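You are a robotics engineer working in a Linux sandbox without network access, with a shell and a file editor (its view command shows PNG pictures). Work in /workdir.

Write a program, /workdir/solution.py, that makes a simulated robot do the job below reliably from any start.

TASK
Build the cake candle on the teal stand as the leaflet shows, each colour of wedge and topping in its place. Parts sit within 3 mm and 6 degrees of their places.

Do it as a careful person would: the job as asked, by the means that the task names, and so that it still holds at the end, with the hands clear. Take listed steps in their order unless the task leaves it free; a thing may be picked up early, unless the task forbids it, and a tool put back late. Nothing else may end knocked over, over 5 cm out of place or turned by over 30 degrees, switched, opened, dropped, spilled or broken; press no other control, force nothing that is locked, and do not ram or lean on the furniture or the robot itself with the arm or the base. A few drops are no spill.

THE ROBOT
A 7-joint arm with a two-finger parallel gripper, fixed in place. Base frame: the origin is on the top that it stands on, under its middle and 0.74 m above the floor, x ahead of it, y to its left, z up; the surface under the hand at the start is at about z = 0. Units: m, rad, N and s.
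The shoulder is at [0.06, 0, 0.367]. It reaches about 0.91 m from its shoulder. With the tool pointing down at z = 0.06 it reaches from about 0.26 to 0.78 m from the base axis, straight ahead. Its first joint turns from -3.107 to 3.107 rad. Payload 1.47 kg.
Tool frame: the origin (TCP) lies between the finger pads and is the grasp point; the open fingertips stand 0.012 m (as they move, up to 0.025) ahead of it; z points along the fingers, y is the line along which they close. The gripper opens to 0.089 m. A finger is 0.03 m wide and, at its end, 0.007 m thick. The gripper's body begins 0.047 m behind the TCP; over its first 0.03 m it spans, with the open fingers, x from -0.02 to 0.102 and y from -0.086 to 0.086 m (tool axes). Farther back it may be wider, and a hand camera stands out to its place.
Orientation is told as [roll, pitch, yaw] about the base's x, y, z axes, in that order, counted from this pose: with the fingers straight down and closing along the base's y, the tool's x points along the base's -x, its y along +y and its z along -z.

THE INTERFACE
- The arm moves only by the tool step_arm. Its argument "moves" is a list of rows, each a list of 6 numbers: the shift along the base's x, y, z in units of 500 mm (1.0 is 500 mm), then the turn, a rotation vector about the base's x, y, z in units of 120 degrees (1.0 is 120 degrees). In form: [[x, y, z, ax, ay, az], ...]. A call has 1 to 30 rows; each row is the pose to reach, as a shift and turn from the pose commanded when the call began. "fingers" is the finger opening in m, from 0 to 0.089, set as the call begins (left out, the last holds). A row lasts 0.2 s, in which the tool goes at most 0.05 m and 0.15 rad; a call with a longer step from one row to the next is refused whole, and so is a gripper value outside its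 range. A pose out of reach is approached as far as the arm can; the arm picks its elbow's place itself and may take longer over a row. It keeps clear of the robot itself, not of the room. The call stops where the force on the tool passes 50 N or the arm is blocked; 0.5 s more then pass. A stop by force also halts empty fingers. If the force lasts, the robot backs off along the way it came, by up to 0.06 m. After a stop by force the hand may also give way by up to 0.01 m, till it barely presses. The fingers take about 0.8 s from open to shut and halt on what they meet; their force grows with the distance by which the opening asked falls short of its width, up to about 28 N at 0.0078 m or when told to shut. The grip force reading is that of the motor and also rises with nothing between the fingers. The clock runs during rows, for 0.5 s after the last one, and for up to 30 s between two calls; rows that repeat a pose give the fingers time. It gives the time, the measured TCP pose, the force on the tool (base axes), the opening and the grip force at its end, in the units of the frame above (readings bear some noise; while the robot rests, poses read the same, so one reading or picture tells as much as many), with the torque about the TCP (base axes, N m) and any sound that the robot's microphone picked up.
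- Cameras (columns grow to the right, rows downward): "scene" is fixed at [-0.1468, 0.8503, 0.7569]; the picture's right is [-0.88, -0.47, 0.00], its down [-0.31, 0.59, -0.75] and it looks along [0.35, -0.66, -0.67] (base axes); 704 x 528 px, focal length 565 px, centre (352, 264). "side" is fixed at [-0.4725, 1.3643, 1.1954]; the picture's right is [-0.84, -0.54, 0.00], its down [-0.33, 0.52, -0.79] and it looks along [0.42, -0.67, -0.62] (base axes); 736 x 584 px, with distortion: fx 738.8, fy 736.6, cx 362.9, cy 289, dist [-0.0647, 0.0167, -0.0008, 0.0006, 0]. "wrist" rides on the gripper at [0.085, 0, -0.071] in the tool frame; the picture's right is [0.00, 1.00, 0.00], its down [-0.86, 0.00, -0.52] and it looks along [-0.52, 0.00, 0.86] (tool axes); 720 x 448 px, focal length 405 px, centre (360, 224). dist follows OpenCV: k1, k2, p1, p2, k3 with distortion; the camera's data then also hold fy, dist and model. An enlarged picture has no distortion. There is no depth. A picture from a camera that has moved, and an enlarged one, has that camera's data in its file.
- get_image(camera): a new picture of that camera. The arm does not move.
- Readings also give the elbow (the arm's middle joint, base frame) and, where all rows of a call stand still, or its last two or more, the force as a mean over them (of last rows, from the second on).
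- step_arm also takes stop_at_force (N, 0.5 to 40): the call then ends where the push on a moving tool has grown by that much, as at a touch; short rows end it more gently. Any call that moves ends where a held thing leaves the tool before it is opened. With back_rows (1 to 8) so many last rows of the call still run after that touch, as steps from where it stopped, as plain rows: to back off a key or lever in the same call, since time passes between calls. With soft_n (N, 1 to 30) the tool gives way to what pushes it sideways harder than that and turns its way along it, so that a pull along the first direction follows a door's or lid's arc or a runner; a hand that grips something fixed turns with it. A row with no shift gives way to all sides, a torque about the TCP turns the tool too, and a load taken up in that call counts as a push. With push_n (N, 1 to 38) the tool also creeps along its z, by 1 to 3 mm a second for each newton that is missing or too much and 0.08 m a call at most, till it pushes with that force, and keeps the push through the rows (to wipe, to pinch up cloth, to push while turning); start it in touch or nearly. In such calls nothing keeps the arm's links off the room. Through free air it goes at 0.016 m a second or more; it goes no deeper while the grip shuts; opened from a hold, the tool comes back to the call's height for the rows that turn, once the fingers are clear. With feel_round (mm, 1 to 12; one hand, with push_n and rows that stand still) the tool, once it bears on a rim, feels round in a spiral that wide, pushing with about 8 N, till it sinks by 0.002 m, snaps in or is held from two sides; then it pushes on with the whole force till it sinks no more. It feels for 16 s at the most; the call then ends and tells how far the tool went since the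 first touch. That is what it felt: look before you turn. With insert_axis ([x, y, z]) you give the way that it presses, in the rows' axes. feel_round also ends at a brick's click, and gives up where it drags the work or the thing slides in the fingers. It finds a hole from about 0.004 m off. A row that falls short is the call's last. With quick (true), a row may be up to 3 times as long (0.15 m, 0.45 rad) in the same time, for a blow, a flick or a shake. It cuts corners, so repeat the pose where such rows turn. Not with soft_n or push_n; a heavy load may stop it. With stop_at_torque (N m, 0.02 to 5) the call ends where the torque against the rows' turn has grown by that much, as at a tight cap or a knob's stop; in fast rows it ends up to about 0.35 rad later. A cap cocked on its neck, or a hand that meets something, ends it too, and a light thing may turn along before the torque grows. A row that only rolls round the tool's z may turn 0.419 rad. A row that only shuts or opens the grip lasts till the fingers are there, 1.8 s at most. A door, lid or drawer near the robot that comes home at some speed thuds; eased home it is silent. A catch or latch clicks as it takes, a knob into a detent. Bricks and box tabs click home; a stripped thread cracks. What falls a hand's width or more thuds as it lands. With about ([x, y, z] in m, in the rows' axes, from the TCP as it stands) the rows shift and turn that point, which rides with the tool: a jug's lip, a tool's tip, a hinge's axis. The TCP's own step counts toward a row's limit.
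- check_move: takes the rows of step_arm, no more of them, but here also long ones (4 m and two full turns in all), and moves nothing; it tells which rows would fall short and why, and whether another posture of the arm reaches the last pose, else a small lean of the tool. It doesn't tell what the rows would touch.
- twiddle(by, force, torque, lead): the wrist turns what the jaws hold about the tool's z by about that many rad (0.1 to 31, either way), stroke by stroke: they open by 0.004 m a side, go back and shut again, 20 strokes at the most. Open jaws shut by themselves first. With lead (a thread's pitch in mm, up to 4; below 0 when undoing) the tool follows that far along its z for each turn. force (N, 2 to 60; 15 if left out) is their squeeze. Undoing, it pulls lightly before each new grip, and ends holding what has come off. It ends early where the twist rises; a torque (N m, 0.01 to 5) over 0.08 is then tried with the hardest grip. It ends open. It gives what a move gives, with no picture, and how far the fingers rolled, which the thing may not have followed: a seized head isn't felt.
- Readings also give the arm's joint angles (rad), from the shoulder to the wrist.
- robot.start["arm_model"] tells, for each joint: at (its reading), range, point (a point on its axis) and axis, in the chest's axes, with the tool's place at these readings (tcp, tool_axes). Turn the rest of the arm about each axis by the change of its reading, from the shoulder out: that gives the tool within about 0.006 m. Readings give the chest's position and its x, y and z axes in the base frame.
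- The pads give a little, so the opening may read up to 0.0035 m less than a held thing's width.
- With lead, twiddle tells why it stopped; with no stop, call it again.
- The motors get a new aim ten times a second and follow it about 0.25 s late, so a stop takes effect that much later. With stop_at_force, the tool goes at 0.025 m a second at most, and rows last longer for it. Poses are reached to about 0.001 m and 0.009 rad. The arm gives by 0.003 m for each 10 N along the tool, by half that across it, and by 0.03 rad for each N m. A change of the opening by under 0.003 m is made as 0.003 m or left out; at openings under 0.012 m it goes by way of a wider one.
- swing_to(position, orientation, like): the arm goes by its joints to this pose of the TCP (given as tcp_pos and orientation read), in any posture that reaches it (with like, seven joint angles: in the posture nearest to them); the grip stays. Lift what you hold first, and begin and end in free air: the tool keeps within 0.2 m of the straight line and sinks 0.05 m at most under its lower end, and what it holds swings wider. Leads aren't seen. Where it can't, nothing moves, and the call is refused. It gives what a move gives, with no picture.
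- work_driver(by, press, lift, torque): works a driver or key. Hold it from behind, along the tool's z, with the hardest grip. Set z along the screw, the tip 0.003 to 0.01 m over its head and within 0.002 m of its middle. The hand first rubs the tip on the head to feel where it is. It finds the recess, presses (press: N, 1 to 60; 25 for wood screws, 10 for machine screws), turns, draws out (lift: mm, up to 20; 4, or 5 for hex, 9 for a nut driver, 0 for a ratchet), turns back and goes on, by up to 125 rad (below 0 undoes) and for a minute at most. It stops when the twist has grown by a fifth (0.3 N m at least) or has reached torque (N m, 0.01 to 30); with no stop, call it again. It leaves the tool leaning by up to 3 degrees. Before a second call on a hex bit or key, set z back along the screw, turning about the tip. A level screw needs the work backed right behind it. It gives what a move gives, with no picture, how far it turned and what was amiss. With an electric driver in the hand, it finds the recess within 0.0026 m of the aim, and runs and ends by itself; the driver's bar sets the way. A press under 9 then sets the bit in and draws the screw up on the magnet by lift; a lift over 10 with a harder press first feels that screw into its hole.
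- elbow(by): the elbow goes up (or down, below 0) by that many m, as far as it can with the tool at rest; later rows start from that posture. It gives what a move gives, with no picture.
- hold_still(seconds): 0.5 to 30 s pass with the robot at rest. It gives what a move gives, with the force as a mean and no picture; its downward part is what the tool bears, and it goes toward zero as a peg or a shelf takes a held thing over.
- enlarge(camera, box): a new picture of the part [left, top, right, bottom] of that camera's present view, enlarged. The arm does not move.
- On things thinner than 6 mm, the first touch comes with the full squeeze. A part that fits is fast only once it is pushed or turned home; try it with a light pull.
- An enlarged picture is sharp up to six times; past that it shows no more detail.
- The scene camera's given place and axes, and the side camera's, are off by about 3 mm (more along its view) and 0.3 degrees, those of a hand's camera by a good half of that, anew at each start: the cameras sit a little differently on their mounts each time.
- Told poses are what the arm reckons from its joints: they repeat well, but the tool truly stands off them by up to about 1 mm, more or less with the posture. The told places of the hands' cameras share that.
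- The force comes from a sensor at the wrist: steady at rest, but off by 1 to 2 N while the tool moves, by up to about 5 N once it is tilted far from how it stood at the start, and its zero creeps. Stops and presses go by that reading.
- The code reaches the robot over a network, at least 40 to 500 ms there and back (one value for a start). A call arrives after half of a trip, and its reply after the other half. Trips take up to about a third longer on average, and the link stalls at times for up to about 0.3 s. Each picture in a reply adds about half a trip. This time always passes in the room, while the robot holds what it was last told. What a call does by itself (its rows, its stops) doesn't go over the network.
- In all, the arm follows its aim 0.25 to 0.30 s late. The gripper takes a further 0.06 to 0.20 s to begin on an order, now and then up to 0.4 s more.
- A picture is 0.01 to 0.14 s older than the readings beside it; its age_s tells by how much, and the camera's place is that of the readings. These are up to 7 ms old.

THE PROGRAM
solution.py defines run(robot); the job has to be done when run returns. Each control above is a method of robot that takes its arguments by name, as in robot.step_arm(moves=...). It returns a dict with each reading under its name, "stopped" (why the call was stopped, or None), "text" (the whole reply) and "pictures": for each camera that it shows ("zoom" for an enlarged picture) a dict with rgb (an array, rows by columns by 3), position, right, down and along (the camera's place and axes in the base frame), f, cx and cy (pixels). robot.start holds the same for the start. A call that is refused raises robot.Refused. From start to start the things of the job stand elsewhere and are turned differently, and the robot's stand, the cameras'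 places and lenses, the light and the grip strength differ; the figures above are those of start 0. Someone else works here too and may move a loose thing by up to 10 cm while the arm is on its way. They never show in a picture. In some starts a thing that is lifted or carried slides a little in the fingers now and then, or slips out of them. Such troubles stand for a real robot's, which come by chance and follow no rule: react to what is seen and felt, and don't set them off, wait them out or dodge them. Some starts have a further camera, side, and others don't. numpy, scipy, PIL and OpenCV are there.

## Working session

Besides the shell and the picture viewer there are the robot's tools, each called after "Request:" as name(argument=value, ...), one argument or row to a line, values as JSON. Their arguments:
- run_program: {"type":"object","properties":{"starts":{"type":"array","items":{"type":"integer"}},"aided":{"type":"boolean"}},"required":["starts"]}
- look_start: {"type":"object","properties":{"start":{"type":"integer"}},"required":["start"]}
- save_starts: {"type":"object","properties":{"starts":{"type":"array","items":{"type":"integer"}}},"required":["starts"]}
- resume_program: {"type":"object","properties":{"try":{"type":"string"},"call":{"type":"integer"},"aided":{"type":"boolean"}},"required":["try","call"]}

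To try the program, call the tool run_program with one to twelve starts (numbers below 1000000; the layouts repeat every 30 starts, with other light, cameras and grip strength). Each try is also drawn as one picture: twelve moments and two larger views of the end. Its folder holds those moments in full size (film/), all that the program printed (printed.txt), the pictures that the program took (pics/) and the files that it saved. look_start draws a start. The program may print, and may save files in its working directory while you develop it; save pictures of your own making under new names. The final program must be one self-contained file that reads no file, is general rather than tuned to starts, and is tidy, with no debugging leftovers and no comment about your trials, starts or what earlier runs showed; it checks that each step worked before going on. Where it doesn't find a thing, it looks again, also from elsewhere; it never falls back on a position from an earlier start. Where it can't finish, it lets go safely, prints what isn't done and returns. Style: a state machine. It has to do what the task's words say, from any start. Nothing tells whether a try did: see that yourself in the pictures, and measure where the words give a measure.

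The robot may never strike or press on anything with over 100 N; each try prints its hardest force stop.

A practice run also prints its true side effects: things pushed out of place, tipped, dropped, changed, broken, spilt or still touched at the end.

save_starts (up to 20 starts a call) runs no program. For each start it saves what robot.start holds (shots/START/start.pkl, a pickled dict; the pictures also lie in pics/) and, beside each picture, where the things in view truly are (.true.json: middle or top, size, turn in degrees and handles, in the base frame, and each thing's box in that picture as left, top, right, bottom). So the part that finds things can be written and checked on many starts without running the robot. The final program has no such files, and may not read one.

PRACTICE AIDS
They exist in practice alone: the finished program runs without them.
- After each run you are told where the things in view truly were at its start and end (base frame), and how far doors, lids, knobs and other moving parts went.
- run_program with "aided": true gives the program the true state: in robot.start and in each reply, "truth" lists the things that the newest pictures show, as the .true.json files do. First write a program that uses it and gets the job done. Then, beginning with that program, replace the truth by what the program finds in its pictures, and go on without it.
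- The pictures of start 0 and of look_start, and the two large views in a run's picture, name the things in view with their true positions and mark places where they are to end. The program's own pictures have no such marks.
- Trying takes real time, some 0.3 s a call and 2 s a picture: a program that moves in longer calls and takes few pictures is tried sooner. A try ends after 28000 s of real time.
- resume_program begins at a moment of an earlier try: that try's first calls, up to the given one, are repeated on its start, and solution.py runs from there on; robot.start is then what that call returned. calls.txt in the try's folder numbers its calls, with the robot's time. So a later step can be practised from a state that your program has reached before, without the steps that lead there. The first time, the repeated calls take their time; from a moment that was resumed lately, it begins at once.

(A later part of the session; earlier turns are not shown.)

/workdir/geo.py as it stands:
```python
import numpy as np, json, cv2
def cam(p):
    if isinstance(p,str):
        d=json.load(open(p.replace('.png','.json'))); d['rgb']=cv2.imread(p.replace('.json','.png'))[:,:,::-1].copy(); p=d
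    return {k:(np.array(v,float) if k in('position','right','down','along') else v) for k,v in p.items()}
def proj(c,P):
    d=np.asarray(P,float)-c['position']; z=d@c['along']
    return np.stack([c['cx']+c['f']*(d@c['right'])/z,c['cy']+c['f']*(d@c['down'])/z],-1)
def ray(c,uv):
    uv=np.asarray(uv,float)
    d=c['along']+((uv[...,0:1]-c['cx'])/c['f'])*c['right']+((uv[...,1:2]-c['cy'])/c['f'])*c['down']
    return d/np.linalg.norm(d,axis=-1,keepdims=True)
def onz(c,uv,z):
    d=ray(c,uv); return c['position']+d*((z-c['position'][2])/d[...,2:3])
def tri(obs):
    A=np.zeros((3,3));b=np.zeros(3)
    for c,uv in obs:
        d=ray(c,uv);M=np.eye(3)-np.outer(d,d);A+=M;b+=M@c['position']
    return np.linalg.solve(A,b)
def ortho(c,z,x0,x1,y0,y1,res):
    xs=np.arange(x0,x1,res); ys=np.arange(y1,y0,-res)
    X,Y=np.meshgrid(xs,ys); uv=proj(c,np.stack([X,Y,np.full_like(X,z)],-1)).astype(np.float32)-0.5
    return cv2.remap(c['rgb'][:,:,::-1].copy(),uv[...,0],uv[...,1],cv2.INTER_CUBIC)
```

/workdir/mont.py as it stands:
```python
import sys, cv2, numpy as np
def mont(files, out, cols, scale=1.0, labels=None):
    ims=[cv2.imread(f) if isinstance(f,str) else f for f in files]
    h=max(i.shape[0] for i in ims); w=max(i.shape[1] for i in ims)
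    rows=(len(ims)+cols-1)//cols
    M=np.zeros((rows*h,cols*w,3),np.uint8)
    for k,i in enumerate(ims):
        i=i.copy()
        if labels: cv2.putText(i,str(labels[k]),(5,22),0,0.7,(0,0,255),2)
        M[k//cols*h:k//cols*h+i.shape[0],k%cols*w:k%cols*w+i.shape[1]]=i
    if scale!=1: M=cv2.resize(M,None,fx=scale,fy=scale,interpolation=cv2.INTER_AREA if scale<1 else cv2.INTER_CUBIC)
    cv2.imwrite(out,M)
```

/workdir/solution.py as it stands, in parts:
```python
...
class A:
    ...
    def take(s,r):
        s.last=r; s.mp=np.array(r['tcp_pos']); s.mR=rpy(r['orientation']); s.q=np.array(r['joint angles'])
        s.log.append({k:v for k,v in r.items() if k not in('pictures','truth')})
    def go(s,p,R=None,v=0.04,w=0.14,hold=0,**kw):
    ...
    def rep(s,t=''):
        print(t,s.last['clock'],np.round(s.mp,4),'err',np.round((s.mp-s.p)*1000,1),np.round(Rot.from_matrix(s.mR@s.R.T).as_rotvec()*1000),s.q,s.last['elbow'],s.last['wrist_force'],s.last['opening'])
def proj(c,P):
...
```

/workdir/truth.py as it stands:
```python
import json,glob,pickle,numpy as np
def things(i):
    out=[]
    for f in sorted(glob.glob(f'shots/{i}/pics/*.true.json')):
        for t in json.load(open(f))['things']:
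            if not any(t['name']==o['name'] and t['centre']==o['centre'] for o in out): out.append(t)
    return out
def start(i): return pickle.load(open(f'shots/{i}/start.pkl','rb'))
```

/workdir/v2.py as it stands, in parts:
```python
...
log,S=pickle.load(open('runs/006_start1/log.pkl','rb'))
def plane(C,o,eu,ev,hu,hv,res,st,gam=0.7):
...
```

View /workdir/tmp/a.png

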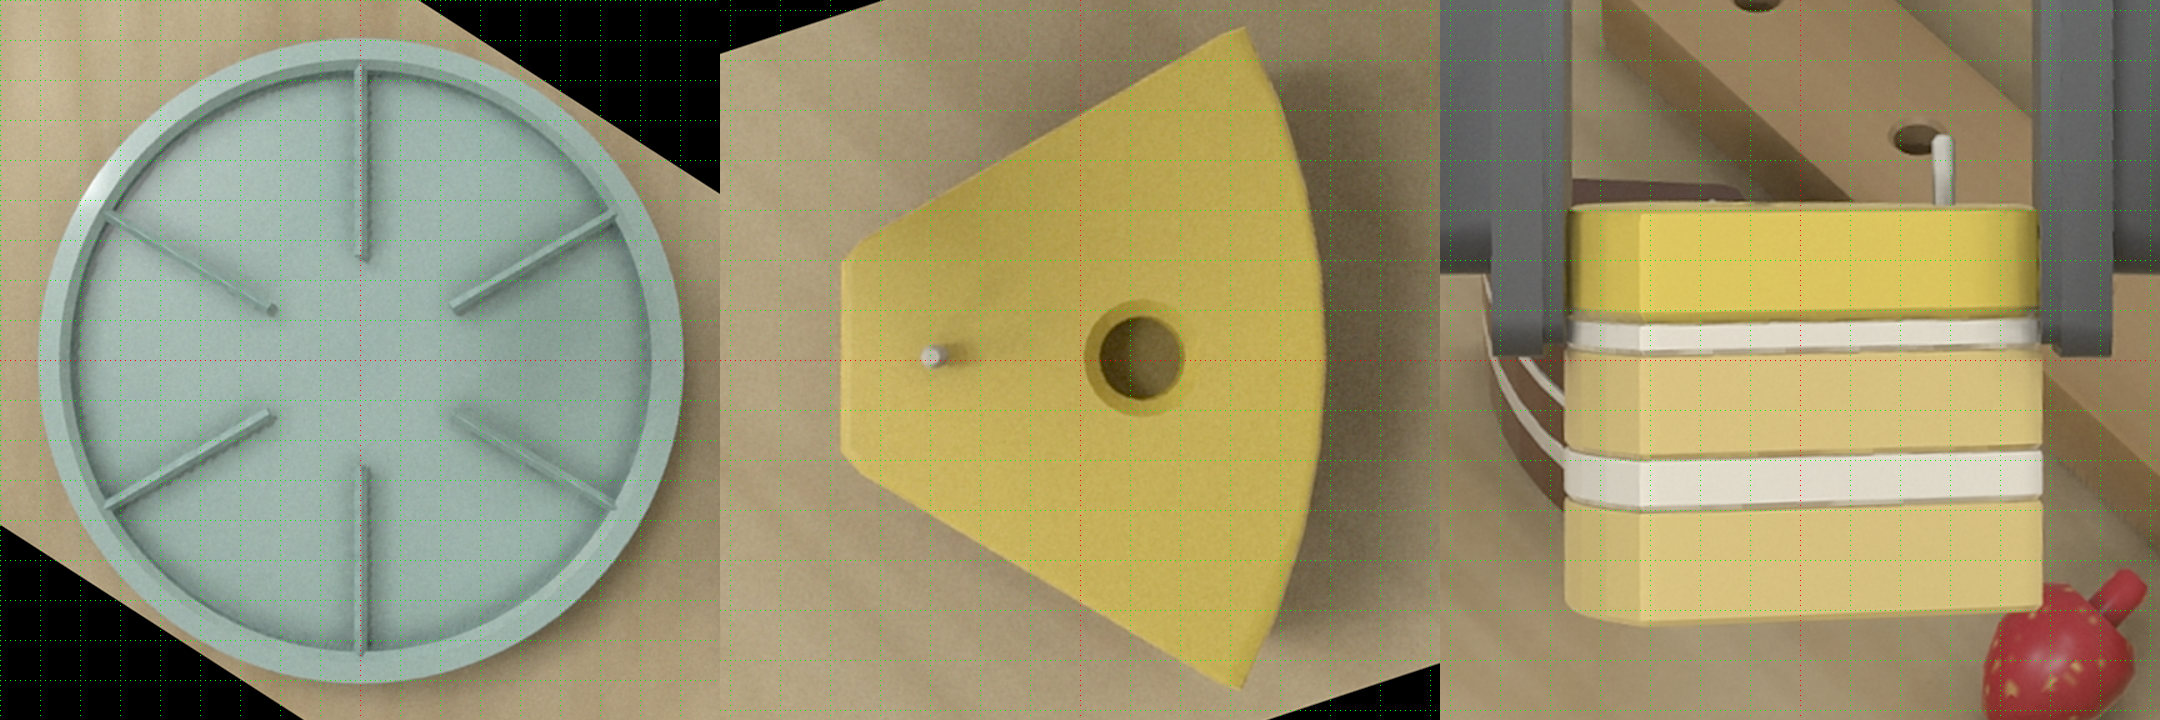

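View /workdir/tmp/b.png

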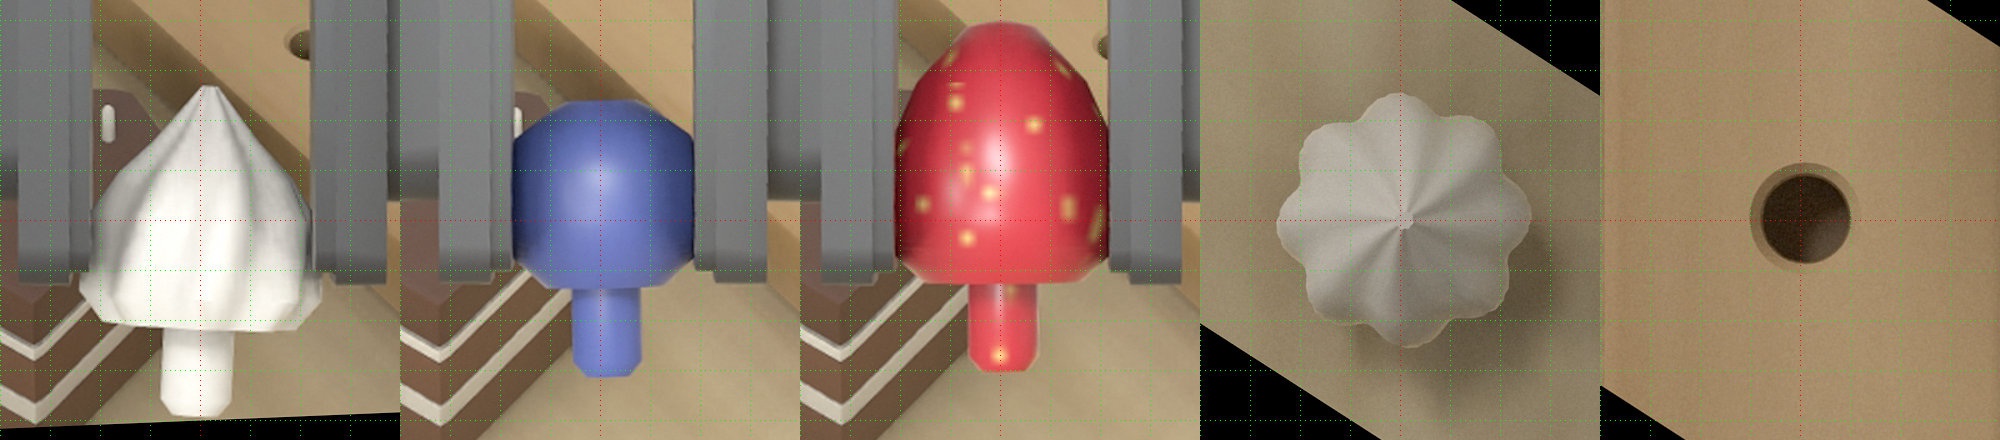

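View /workdir/tmp/c.png

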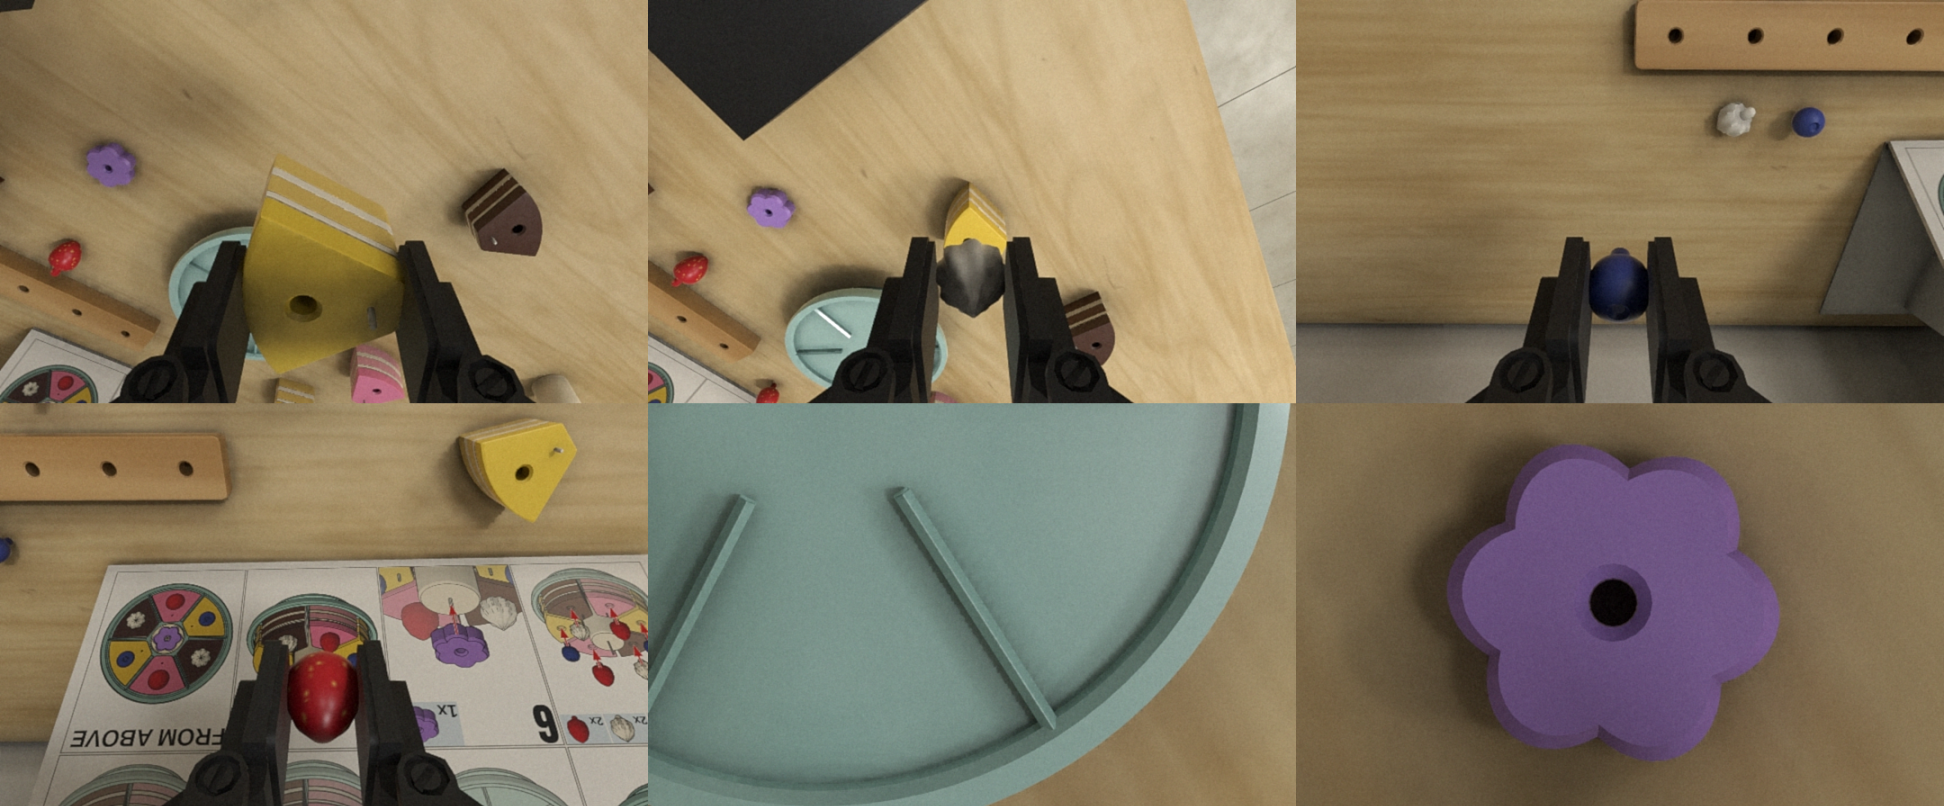

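```bash
cd /workdir
python3 -c "
from truth import *
print({(c,tuple(sorted(set(p)-{'rgb','position','right','down','along','f','cx','cy','age_s'})),p['rgb'].shape) for i in range(30) for c,p in start(i)['pictures'].items()})
for i in range(0,30,3): print(np.round(start(i)['joint angles'],2))
"
cat > leaf.py <<'E'
from geo import *; from truth import *; from mont import mont
ims=[]
for i in (0,2,5,6,8,11,14,20,23,25,27,29):
    L=[t for t in things(i) if t['name']=='leaflet'][0]
    c=cam(start(i)['pictures']['scene']); a=np.radians(L['yaw'])
    ex=np.array([np.cos(a),np.sin(a),0]); ey=np.array([-np.sin(a),np.cos(a),0]); o=np.array(L['centre'])*[1,1,0]-ey*0.0965
    t=np.radians(62); up=ey*np.cos(t)+np.array([0,0,np.sin(t)])
    U,V=np.meshgrid(np.arange(-.23,.23,.001),np.arange(.32,-.02,-.001))
    uv=proj(c,o+U[...,None]*ex+V[...,None]*up).astype(np.float32)-.5
    im=cv2.remap(c['rgb'][:,:,::-1].copy(),uv[...,0],uv[...,1],cv2.INTER_CUBIC)
    cv2.rectangle(im,(20,20),(440,320),(0,255,0),1); ims.append(im)
mont(ims,'tmp/a.png',4,0.8)
E
rm -f tmp/?.png; python3 leaf.py
```

```text
{('scene', (), (528, 704, 3)), ('wrist', (), (448, 720, 3)), ('side', ('dist', 'fy', 'model'), (584, 736, 3))}
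[-1.75 -0.94  1.18  2.2   0.85  1.47  2.24]
[ 0.63  0.04  0.1   1.91 -0.    1.2  -2.41]
[ 0.82  0.06  0.1   1.94 -0.    1.14 -2.22]
[ 0.94 -0.22 -0.38  2.23 -0.09  1.11 -2.54]
[ 0.99 -0.48  0.11  2.51  0.06  1.11 -2.08]
[ 1.43 -0.08  0.1   2.1   0.01  1.12 -1.61]
[-0.97 -0.32  0.1   2.49  0.04  0.97  2.25]
[-0.98 -0.21  0.08  2.43  0.02  0.92  2.23]
[-0.93 -0.11  0.05  2.29  0.01  0.96  2.25]
[-0.32  0.11 -0.12  2.12  0.02  0.92  2.69]
```

View /workdir/tmp/a.png

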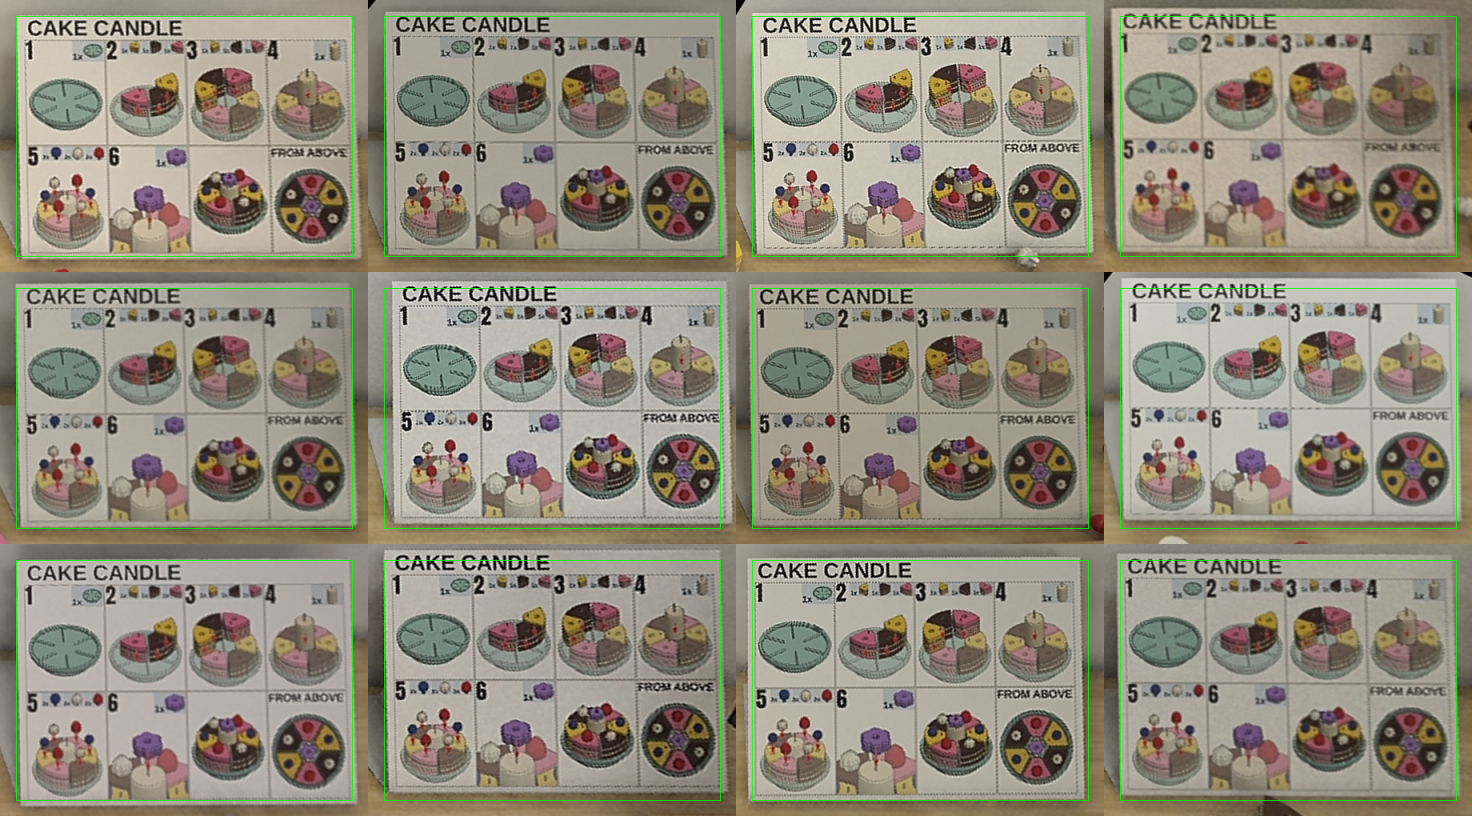

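```bash
cd /workdir; mkdir -p src
cat > src/m1_shapes.py <<'E'
"""Build the wax cake candle on its stand.

The program is a state machine (class Job).  It finds the parts with the wrist
camera by fitting their shapes to the pictures, plans each transfer against a
model of the hand, the arm and the table, and looks at every part again before
it is gripped, before it is set down and after it is let go.
Lengths are metres, angles radians, poses 4 x 4 matrices in the base frame.
"""
import itertools
from dataclasses import dataclass

import cv2
import numpy as np
from scipy import ndimage
from scipy.spatial import ConvexHull
from scipy.spatial.transform import Rotation

MM = 0.001
DEG = np.pi / 180
EX, EY, EZ = np.eye(3)


# ---------------------------------------------------------------- geometry

def turn(vector):
    """Rotation matrices from rotation vectors."""
    return Rotation.from_rotvec(vector).as_matrix()


def turn_vector(matrix):
    return Rotation.from_matrix(matrix).as_rotvec()


def pose(position=(0, 0, 0), rotation=None):
    result = np.eye(4)
    result[:3, 3] = position
    if rotation is not None:
        result[:3, :3] = rotation
    return result


def flat_pose(x, y, z, yaw):
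    return pose((x, y, z), turn(yaw * EZ))


def shifted(poses, shift):
    result = np.array(poses)
    result[..., :3, 3] += shift
    return result


def place(poses, points):
    """Points given in the frame of one or many poses, in the outer frame."""
    points = np.asarray(points, float)
    if points.ndim == 1:
        return poses[..., :3, :3] @ points + poses[..., :3, 3]
    return points @ np.swapaxes(poses[..., :3, :3], -1, -2) + poses[..., None, :3, 3]


def norm(vectors):
    return np.linalg.norm(vectors, axis=-1)


def unit(vectors):
    return vectors / np.maximum(norm(vectors), 1e-12)[..., None]


def heading(angle):
    return np.array([np.cos(angle), np.sin(angle), 0.0])


def bearing(vector):
    return np.arctan2(vector[..., 1], vector[..., 0])


def wrap(angle, period=2 * np.pi):
    return (angle + period / 2) % period - period / 2


def yaw_of(frame):
    return bearing(frame[..., :3, 0])


def tilt_of(frame):
    return np.arccos(np.clip(frame[..., 2, 2], -1, 1))


def box(xs, ys, zs):
    """Corners of a box given in millimetres."""
    return np.array(list(itertools.product(xs, ys, zs)), float) * MM


def prism(outline, low, high):
    """Corners of an upright prism given in millimetres."""
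    return np.array([(x, y, z) for z in (low, high) for x, y in outline]) * MM


def lathe(profile, sides=20, centre=(0, 0)):
    """Corners of a turned shape from (height, radius) pairs in millimetres."""
    angles = np.arange(sides) * 2 * np.pi / sides
    return np.array([(centre[0] + r * np.cos(a), centre[1] + r * np.sin(a), z)
                     for z, r in profile for a in angles]) * MM


# ---------------------------------------------------------------- the kit

@dataclass(eq=False)
class Kind:
    """A sort of part.  Its frame has z up its axis and the origin at its foot."""
    name: str
    family: str
    colour: str
    solids: list    # convex pieces, for collisions and for hiding other things
    painted: list   # convex pieces whose outline has the part's colour
    middle: float   # height of the middle of its body
    rests: tuple    # rotation vectors of the ways it can rest on a table
    count: int


WEDGE_OUTLINE = [(-23.8, -9.5), (-23.8, 9.5), (-22.0, 11.3)] + [
    (71 * np.cos(a) - 46.8, 71 * np.sin(a)) for a in np.linspace(27.6, -27.6, 9) * DEG
] + [(-22.0, -11.3)]
WEDGE_HEIGHT = 40 * MM
WEDGE_HOLE = np.array([6.0, 0, 40]) * MM
WEDGE_SOLIDS = [prism(WEDGE_OUTLINE, 0, 40), lathe([(40, 1.2), (47, 1.2)], 6, (-14.5, 0))]
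WEDGE_RESTS = ((0, 0, 0), 90 * DEG * heading(30 * DEG), -90 * DEG * heading(-30 * DEG),
               90 * DEG * EY, -90 * DEG * EY, 169.5 * DEG * EY)
PEG_LENGTH = 8.9 * MM
PEG = lathe([(0, 2.5), (1, 3.4), (9.5, 3.4)], 12)
STRAWBERRY = lathe([(8.9, 7.5), (11, 10), (15, 11.3), (19, 11.3), (24.2, 10.4), (28.7, 8.3),
                    (32.2, 5.8), (34.4, 3), (35, 1)])
BLUEBERRY = lathe([(8.8, 5), (9.8, 7), (12, 8.8), (15, 9.9), (17.8, 10.2), (20.6, 9.9),
                   (23.6, 8.6), (26.4, 6), (27.4, 3.5)])
SWIRL = lathe([(8.8, 9.2), (12.6, 11.6), (19.6, 10.5), (24.6, 7.5), (29, 3.9), (33, 1)], 16)
CANDLE_HEIGHT = 72 * MM
CANDLE = lathe([(0, 20), (1.5, 21), (70.5, 21), (72, 20)], 28)
WICK = lathe([(72, 1.3), (90, 1.3)], 6)
PETALS = [lathe([(0, 7.5), (11.8, 7.5), (13, 6.3)], 14, 10 * heading(k * 60 * DEG)[:2])
          for k in range(6)]
FLOWER_HEART = lathe([(0, 12), (13, 12)], 6)


def tilts(*degrees):
    return tuple(d * DEG * EY for d in degrees)


def wedge_kind(colour):
    return Kind(colour + " wedge", "wedge", colour, WEDGE_SOLIDS,
                [prism(WEDGE_OUTLINE, 29, 40)], 20 * MM, WEDGE_RESTS, 2)


def topping_kind(name, colour, body, rests):
    return Kind(name, "topping", colour, [body, PEG], [body, PEG], 17.5 * MM, rests, 2)


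KINDS = {kind.name: kind for kind in (
    wedge_kind("pink"), wedge_kind("brown"), wedge_kind("yellow"),
    Kind("candle", "candle", "white", [CANDLE, WICK], [CANDLE], 36 * MM, tilts(0, 90), 1),
    topping_kind("strawberry", "red", STRAWBERRY, tilts(0, 122)),
    topping_kind("blueberry", "blue", BLUEBERRY, tilts(0, 82, 127)),
    topping_kind("cream swirl", "white", SWIRL, tilts(0, 53, 128)),
    Kind("flower", "flower", "purple", [np.vstack(PETALS)], PETALS + [FLOWER_HEART],
         6.5 * MM, tilts(0), 1),
)}
E
cat > layouts.py <<'E'
from truth import *
import sys
sys.path.insert(0,'src')
from m1_shapes import *
NAME={'pink wax cake wedge':'pink wedge','brown wax cake wedge':'brown wedge','yellow wax cake wedge':'yellow wedge','wax strawberry':'strawberry','wax blueberry':'blueberry','wax cream swirl':'cream swirl','cream centre candle':'candle','purple wax flower':'flower'}
def layout(i):
    T=things(i%30); out={'parts':[]}
    for t in T:
        if t['name'] in NAME: out['parts'].append((NAME[t['name']],np.array(t['centre']),t['yaw']*DEG,t['tilt'],t['size'][2]))
        elif 'stand' in t['name']: out['stand']=flat_pose(*t['centre'][:2],0,t['yaw']*DEG)
        elif 'rack' in t['name']: out['rack']=flat_pose(*t['centre'][:2],0,t['yaw']*DEG)
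        elif 'leaflet' in t['name']: out['leaflet']=flat_pose(*t['centre'][:2],0,t['yaw']*DEG)
    off=pose((0.2,0.14,0))
    if 'stand' not in out and 'rack' in out: out['stand']=out['rack']@np.linalg.inv(off)
    if 'rack' not in out: out['rack']=out['stand']@off
    return out
E
cat > colstat.py <<'E'
from layouts import *
from geo import *
from mont import mont
S={}
for i in range(30):
    L=layout(i); st=start(i)
    for cn in('wrist','scene'):
        c=cam(st['pictures'][cn]); im=cv2.GaussianBlur(c['rgb'].astype(np.float32),(0,0),0.8); H,W,_=im.shape
        lg=np.log(im+4); a=lg[...,0]-lg[...,1]; b=lg[...,1]-lg[...,2]; v=lg[...,1]
        w=(a>0.05)&(a<0.4)&(b>0.2)&(b<0.7)&(v>np.log(60))
        ref=np.array([np.median(x[w]) for x in(a,b,v)])
        if cn=='wrist': print(i,ref.round(2),end=' | ')
        F=np.stack([a,b,v],-1)-ref
        ok=np.ones((H,W),bool)
        if cn=='wrist': ok[280:]=0
        def add(n,pts,er=3):
            if ((pts-c['position'])@c['along']).min()<0.05: return
            m=np.zeros((H,W),np.uint8); cv2.fillConvexPoly(m,cv2.convexHull(proj(c,pts).round().astype(np.int32)),1)
            m=cv2.erode(m,np.ones((er*2+1,)*2,np.uint8))>0; f=F[m&ok]
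            if len(f)>5: S.setdefault((cn,n),[]).append(f[np.random.randint(len(f),size=60)])
        for n,p,yaw,tilt,h in L['parts']:
            if tilt>5: continue
            T=flat_pose(p[0],p[1],0,yaw); add(n,place(T,KINDS[n].painted[0]),2 if cn=='scene' else 3)
            if n=='yellow wedge' and cn=='wrist':
                pass
        add('stand',place(L['stand'],lathe([(36,78)])))
        add('rack',place(L['rack'],box((-150,150),(-20,20),(18,))))
        for k in range(8):
            p=place(L['stand'],[np.random.uniform(-.4,.4),np.random.uniform(-.2,.18),0])
            if min(norm(p[:2]-q[1][:2]) for q in L['parts'])>.07 and norm(p-L['stand'][:3,3])>.12 and norm(p)>.3 and cn=='wrist': add('wood',p+box((-15,15),(-15,15),(0,)))
col={'pink':(180,105,255),'brown':(30,50,110),'yellow':(0,200,230),'strawberry':(0,0,255),'blueberry':(255,0,0),'swirl':(150,150,150),'candle':(0,160,0),'flower':(200,0,160),'stand':(180,180,60),'rack':(0,110,255),'wood':(0,0,0)}
ims=[]
for cn,ax in(('wrist',(0,1)),('scene',(0,1)),('wrist',(2,1)),('wrist',(2,0))):
    im=np.full((600,600,3),255,np.uint8); sc=220; ox=200 if ax[0]==0 else 420; oy=320
    for g in np.arange(-2,2.1,.25):
        cv2.line(im,(int(ox+g*sc),0),(int(ox+g*sc),600),(225,)*3 if g else (150,)*3); cv2.line(im,(0,int(oy-g*sc)),(600,int(oy-g*sc)),(225,)*3 if g else (150,)*3)
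    for (k,n),f in S.items():
        if k!=cn: continue
        f=np.vstack(f); c=[v for kk,v in col.items() if kk in n][0]
        im[np.clip((oy-f[:,ax[1]]*sc).astype(int),0,599),np.clip((ox+f[:,ax[0]]*sc).astype(int),0,599)]=c
    ims.append(im)
mont(ims,'tmp/a.png',2)
E
rm -f tmp/?.png; python3 colstat.py
```

```text
0 [0.16 0.35 4.8 ] | 1 [0.15 0.33 4.87] | 2 [0.18 0.36 4.9 ] | 3 [0.15 0.31 4.96] | 4 [0.07 0.3  4.99] | 5 [0.16 0.35 5.01] | 6 [0.15 0.34 4.81] | 7 [0.16 0.34 4.9 ] | 8 [0.1  0.3  4.81] | 9 [0.15 0.34 4.96] | 10 [0.13 0.3  4.89] | 11 [0.14 0.31 5.06] | 12 [0.13 0.3  5.08] | 13 [0.17 0.33 5.02] | 14 [0.2  0.36 4.92] | 15 [0.15 0.34 5.1 ] | 16 [0.13 0.3  4.89] | 17 [0.16 0.34 4.84] | 18 [0.16 0.35 4.96] | 19 [0.15 0.31 5.06] | 20 [0.13 0.31 4.97] | 21 [0.1  0.3  5.08] | 22 [0.15 0.32 4.98] | 23 [0.15 0.33 4.95] | 24 [0.11 0.31 5.04] | 25 [0.12 0.32 4.95] | 26 [0.12 0.33 4.92] | 27 [0.16 0.34 4.91] | 28 [0.14 0.34 4.98] | 29 [0.13 0.32 4.99] | 
```

View /workdir/tmp/a.png

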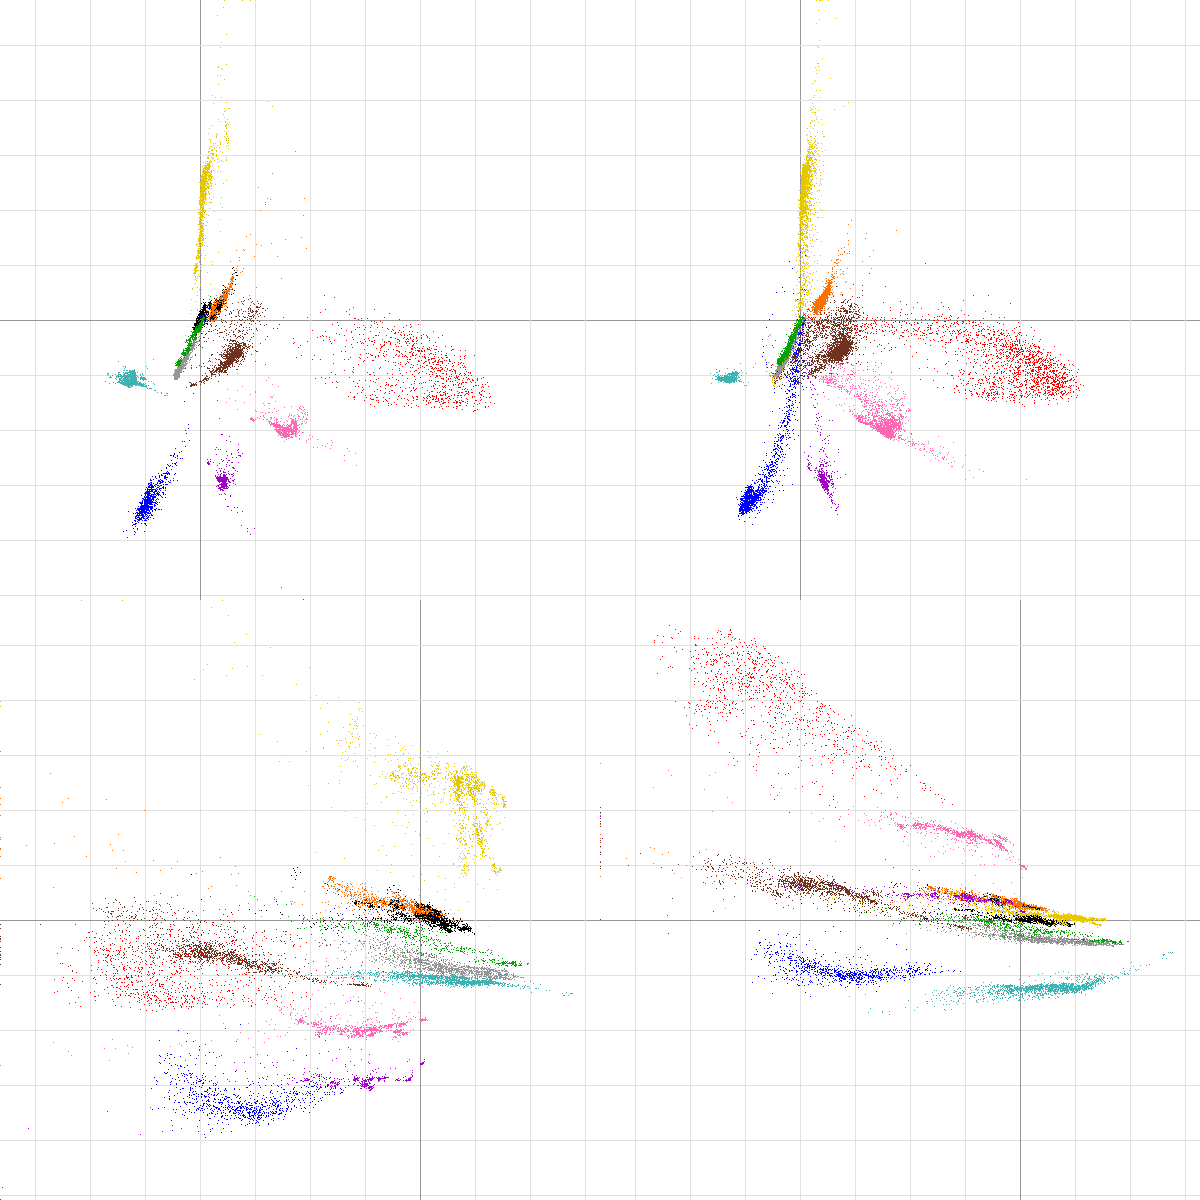

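```bash
cd /workdir
cat > src/m2_arm.py <<'E'


# ---------------------------------------------------------------- the arm

TOOL_DOWN = np.diag([-1.0, 1.0, -1.0])
FULLY_OPEN = 0.089


class Kinematics:
    """Forward and inverse kinematics for many postures at once."""

    def __init__(self, start):
        model = start["arm_model"]
        chest = pose(start["chest position"], np.array(start["chest axes"]).T)
        self.at = np.array(model["at"])
        self.limits = np.array(model["range"])
        self.points = place(chest, model["point"])
        self.axes = unit(np.array(model["axis"]) @ chest[:3, :3].T)
        self.tool = chest @ pose(model["tcp"], np.array(model["tool_axes"]).T)
        self.shoulder = self.points[1]

    def forward(self, joints):
        """Tool poses, and a point and the direction of each joint's axis."""
        count = len(joints)
        link = np.tile(np.eye(4), (count, 1, 1))
        points, axes = np.empty((2, count, 7, 3))
        for j in range(7):
            points[:, j] = place(link, self.points[j])
            axes[:, j] = link[:, :3, :3] @ self.axes[j]
            spin = turn((joints[:, j, None] - self.at[j]) * self.axes[j])
            link[:, :3, :3] = link[:, :3, :3] @ spin
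            link[:, :3, 3] = points[:, j] - link[:, :3, :3] @ self.points[j]
        return link @ self.tool, points, axes

    def solve(self, goals, seeds=None):
        """Elbow-up postures for tool poses, and which of them reach their pose."""
        if seeds is None:
            joints = np.tile([0, 0.6, 0, 1.9, 0, 0.7, 0], (len(goals), 1))
            joints[:, 0] = bearing(place(goals, (0, 0, -0.25)) - self.shoulder)
            rest = np.swapaxes(self.forward(joints)[0][:, :3, :3], 1, 2) @ goals[:, :3, :3]
            joints[:, 6] = np.arctan2(rest[:, 1, 0] - rest[:, 0, 1], rest[:, 0, 0] + rest[:, 1, 1])
        else:
            joints = np.array(seeds)
        low, high = self.limits[:6].T + [[0.1], [-0.1]]
        low[3] = 0.45
        upright = np.array([0, 0, 1, 0, 0.15, 0, 0])
        for pull in [3e-3] * 6 + [3e-4] * 6 + [1e-5] * 4:
            tool, points, axes = self.forward(joints)
            error = np.hstack([goals[:, :3, 3] - tool[:, :3, 3], 0.3 * turn_vector(
                goals[:, :3, :3] @ np.swapaxes(tool[:, :3, :3], 1, 2))])
            slopes = np.concatenate([np.cross(axes, tool[:, None, :3, 3] - points), 0.3 * axes], 2)
            normal = slopes @ np.swapaxes(slopes, 1, 2) + np.diag(pull * (upright + 0.3))
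            push = slopes @ error[..., None] - (pull * upright * joints)[..., None]
            step = np.linalg.solve(normal, push)[..., 0]
            joints += step / np.maximum(np.abs(step).max(1, keepdims=True) / 0.5, 1)
            joints[:, :6] = np.clip(joints[:, :6], low, high)
        if seeds is None:
            joints[:, 6] = wrap(joints[:, 6])
        good = (norm(error) < 1.5 * MM) & (np.abs(joints[:, 6]) < self.limits[6, 1] - 0.15)
        return joints, good & (joints[:, 5] > -1.2) & (joints[:, 5] < 2.4)


class Arm:
    """Moves the robot and keeps its latest readings."""

    def __init__(self, robot):
        self.robot = robot
        self._read(robot.start)
        self.aim = self.tool.copy()

    def _read(self, reply):
        rotation = Rotation.from_euler("xyz", reply["orientation"]).as_matrix() @ TOOL_DOWN
        self.tool = pose(reply["tcp_pos"], rotation)
        self.joints = np.array(reply["joint angles"])
        self.opening = reply["opening"]
        self.force = np.array(reply["wrist_force"])
        self.stopped = reply["stopped"]

    def _arrive(self, reply, goal):
        self._read(reply)
        arrived = not self.stopped and norm(self.tool[:3, 3] - goal[:3, 3]) < 4 * MM
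        self.aim = goal.copy() if arrived else self.tool.copy()
        return arrived

    def swing(self, goal, joints):
        """Go by the joints to a pose; tells whether the tool got there."""
        angles = Rotation.from_matrix(goal[:3, :3] @ TOOL_DOWN).as_euler("xyz")
        try:
            reply = self.robot.swing_to(position=goal[:3, 3].tolist(),
                                        orientation=angles.tolist(), like=joints.tolist())
        except self.robot.Refused as refusal:
            print("swing refused:", refusal)
            return False
        return self._arrive(reply, goal)

    def slide(self, goal, speed=0.1, rests=0, **options):
        """Go straight to a pose; tells whether the tool got there."""
        shift = goal[:3, 3] - self.aim[:3, 3]
        spin = turn_vector(goal[:3, :3] @ self.aim[:3, :3].T)
        count = int(np.clip(np.ceil(max(norm(shift) / (0.2 * speed), norm(spin) / 0.1)),
                            1, 30 - rests))
        whole = np.r_[shift / 0.5, spin / (120 * DEG)]
        rows = [(whole * min(k / count, 1)).tolist() for k in range(1, count + rests + 1)]
        return self._arrive(self.robot.step_arm(moves=rows, **options), goal)

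    def fingers(self, opening):
        return self.slide(self.aim, rests=2, fingers=float(np.clip(opening, 0, FULLY_OPEN)))
E
cat > exp3.py <<'E'
import pickle, time
def run(robot):
    arm=Arm(robot); K=Kinematics(robot.start)
    tcp=np.array(robot.start['tcp_pos'])
    L=min(LAY,key=lambda l:norm(l['tcp']-tcp)+sum(min(norm(np.array(t['centre'])-p[1]) for p in l['parts']) for t in robot.start['truth'] if 'wax' in t['name']))
    S=L['stand']; D=[]
    CAM=pose((.085,0,-.071),np.array([[0,1,0],[-.856,0,-.517],[-.517,0,.856]]).T)
    def shot(tag):
        r=robot.get_image(camera='wrist'); p=r['pictures']['wrist']
        D.append(dict(tag=tag,pic=p,tool=arm.tool.copy(),opening=arm.opening,truth=r['truth']))
    def goto(cands):
        cands=np.array(cands); q,ok=K.solve(cands)
        if not ok.any(): print('no ik'); return False
        cost=np.where(ok,np.abs(q-arm.joints).max(1),99); i=cost.argmin()
        q0=arm.joints.copy(); t0=robot.hold_still(seconds=0.5)['clock'] if len(D)<4 else None
        r=arm.swing(cands[i],q[i])
        print('swing',r,arm.stopped,'dq %.2f'%np.abs(q[i]-q0).max(),'qerr',np.round(arm.joints-q[i],2),'q',np.round(q[i],2),'err',np.round((arm.tool-cands[i])[:3,3]*1000,1),np.round(turn_vector(arm.tool[:3,:3]@cands[i][:3,:3].T)*1000), (robot.hold_still(seconds=0.5)['clock']-t0) if t0 is not None else '')
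        return r
    arm.slide(shifted(arm.aim,(0,0,0.38-arm.aim[2,3])))
    down=np.diag([1.,-1,-1])
    for u,v in((0,0),(.3,.05),(.3,-.2),(-.3,-.15),(-.3,.1),(0,-.2)):
        c=place(S,(u,v,0.5))
        if norm(c[:2]-[.06,0])<0.28: c[:2]=[.06,0]+unit(c[:2]-[.06,0])*0.28
        cands=[pose(c,turn(a*EZ)@down)@np.linalg.inv(CAM) for a in np.arange(12)*30*DEG]
        cands=[T for T in cands if place(np.linalg.inv(S),place(T,(0,0,-.25)))[1]<0.2]
        if goto(cands): shot('survey')
        if (u,v)==(0,0):
            for w in(0.048,0.02): arm.fingers(w); shot('cal')
            arm.fingers(0.089)
            D.append(dict(tag='scene',pic=robot.get_image(camera='scene')['pictures']['scene'],joints=arm.joints))
    Si=np.linalg.inv(S)
    for k,a in enumerate((0.3,2.4,4.5)):
        R=turn((a+yaw_of(S))*EZ)@TOOL_DOWN
        if goto([pose(place(S,(0,0,0.17))+R@[.0,0,0],turn(d*EZ)@R) for d in(0,.3,-.3)]): shot('stand')
        if k==0:
            goal=shifted(arm.aim,(0.003,0.002,-0.03)); arm.slide(goal,0.05)
            for n in range(3):
                e=goal[:3,3]-arm.tool[:3,3]; r=turn_vector(goal[:3,:3]@arm.tool[:3,:3].T); print('corr',np.round(e*1000,1),np.round(r*1000))
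                arm.slide(pose(arm.aim[:3,3]+e,turn(r)@arm.aim[:3,:3]),rests=1)
    todo=[p for p in L['parts'] if place(Si,p[1])[1]<0.17 and 0.25<norm(p[1][:2]-[.06,0])<0.7]
    todo.sort(key=lambda p:bearing(p[1]-[.06,0,0]))
    rs=np.random.RandomState(len(todo))
    for p in todo:
        if p[3]<5 and p[0] not in('candle','cream swirl') and rs.rand()<0.5: continue
        z=0.14 if p[0]!='candle' else 0.16
        cands=[pose([p[1][0],p[1][1],z],turn(a*EZ)@TOOL_DOWN) for a in rs.rand(8)*6.28]
        cands=[T for T in cands if place(Si,place(T,(0.11,0,0)))[1]<0.22 and norm(place(T,(0.11,0,0))[:2]-[.06,0])>0.2]
        if cands and goto(cands): shot(p[0])
    pickle.dump((L['i'],D),open('data.pkl','wb'))
E
cat > mkexp.py <<'E'
import sys
from layouts import *
LAY=[]
for i in range(30):
    l=layout(i); LAY.append("dict(i=%d,tcp=np.array(%s),stand=np.array(%s),parts=[%s])"%(i,start(i)['tcp_pos'],l['stand'].round(5).tolist(),','.join("(%r,np.array(%s),%.4f,%d)"%(p[0],p[1].tolist(),p[2],p[3]) for p in l['parts'])))
open('solution.py','w').write(''.join(open(f).read() for f in sys.argv[1:-1])+'\nLAY=['+',\n'.join(LAY)+']\n'+open(sys.argv[-1]).read())
E
python3 mkexp.py src/m1_shapes.py src/m2_arm.py exp3.py; python3 -c "
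exec(open('solution.py').read())
from truth import start
import time
K=Kinematics(start(0)); rs=np.random.RandomState(0)
G=np.array([pose([r*np.cos(a)+.06,r*np.sin(a),.04],turn(rs.randn(3)*[.4,.4,0])@turn(rs.rand()*6.28*EZ)@TOOL_DOWN) for r,a in zip(rs.uniform(.25,.65,500),rs.uniform(-1,1.3,500))])
t=time.time(); q,ok=K.solve(G); print(time.time()-t,ok.mean(),np.abs(q[ok]).max(0), (np.abs(q[:,6])>2.9).mean())
for i in(1,5,9): print(K.forward(np.array([start(i)['joint angles']]))[0][0,:3,3],start(i)['tcp_pos'])
"
```

```text
0.09856653213500977 0.862 [1.84445039 1.43003919 0.56940395 3.05304728 2.08458108 1.69852198
 2.90163025] 0.092
[0.15245361 0.39565973 0.28819298] [0.1524, 0.3957, 0.2879]
[ 0.42213853 -0.19003802  0.325854  ] [0.4222, -0.1897, 0.325]
[0.41421381 0.20679145 0.3338916 ] [0.4137, 0.2075, 0.3338]
```

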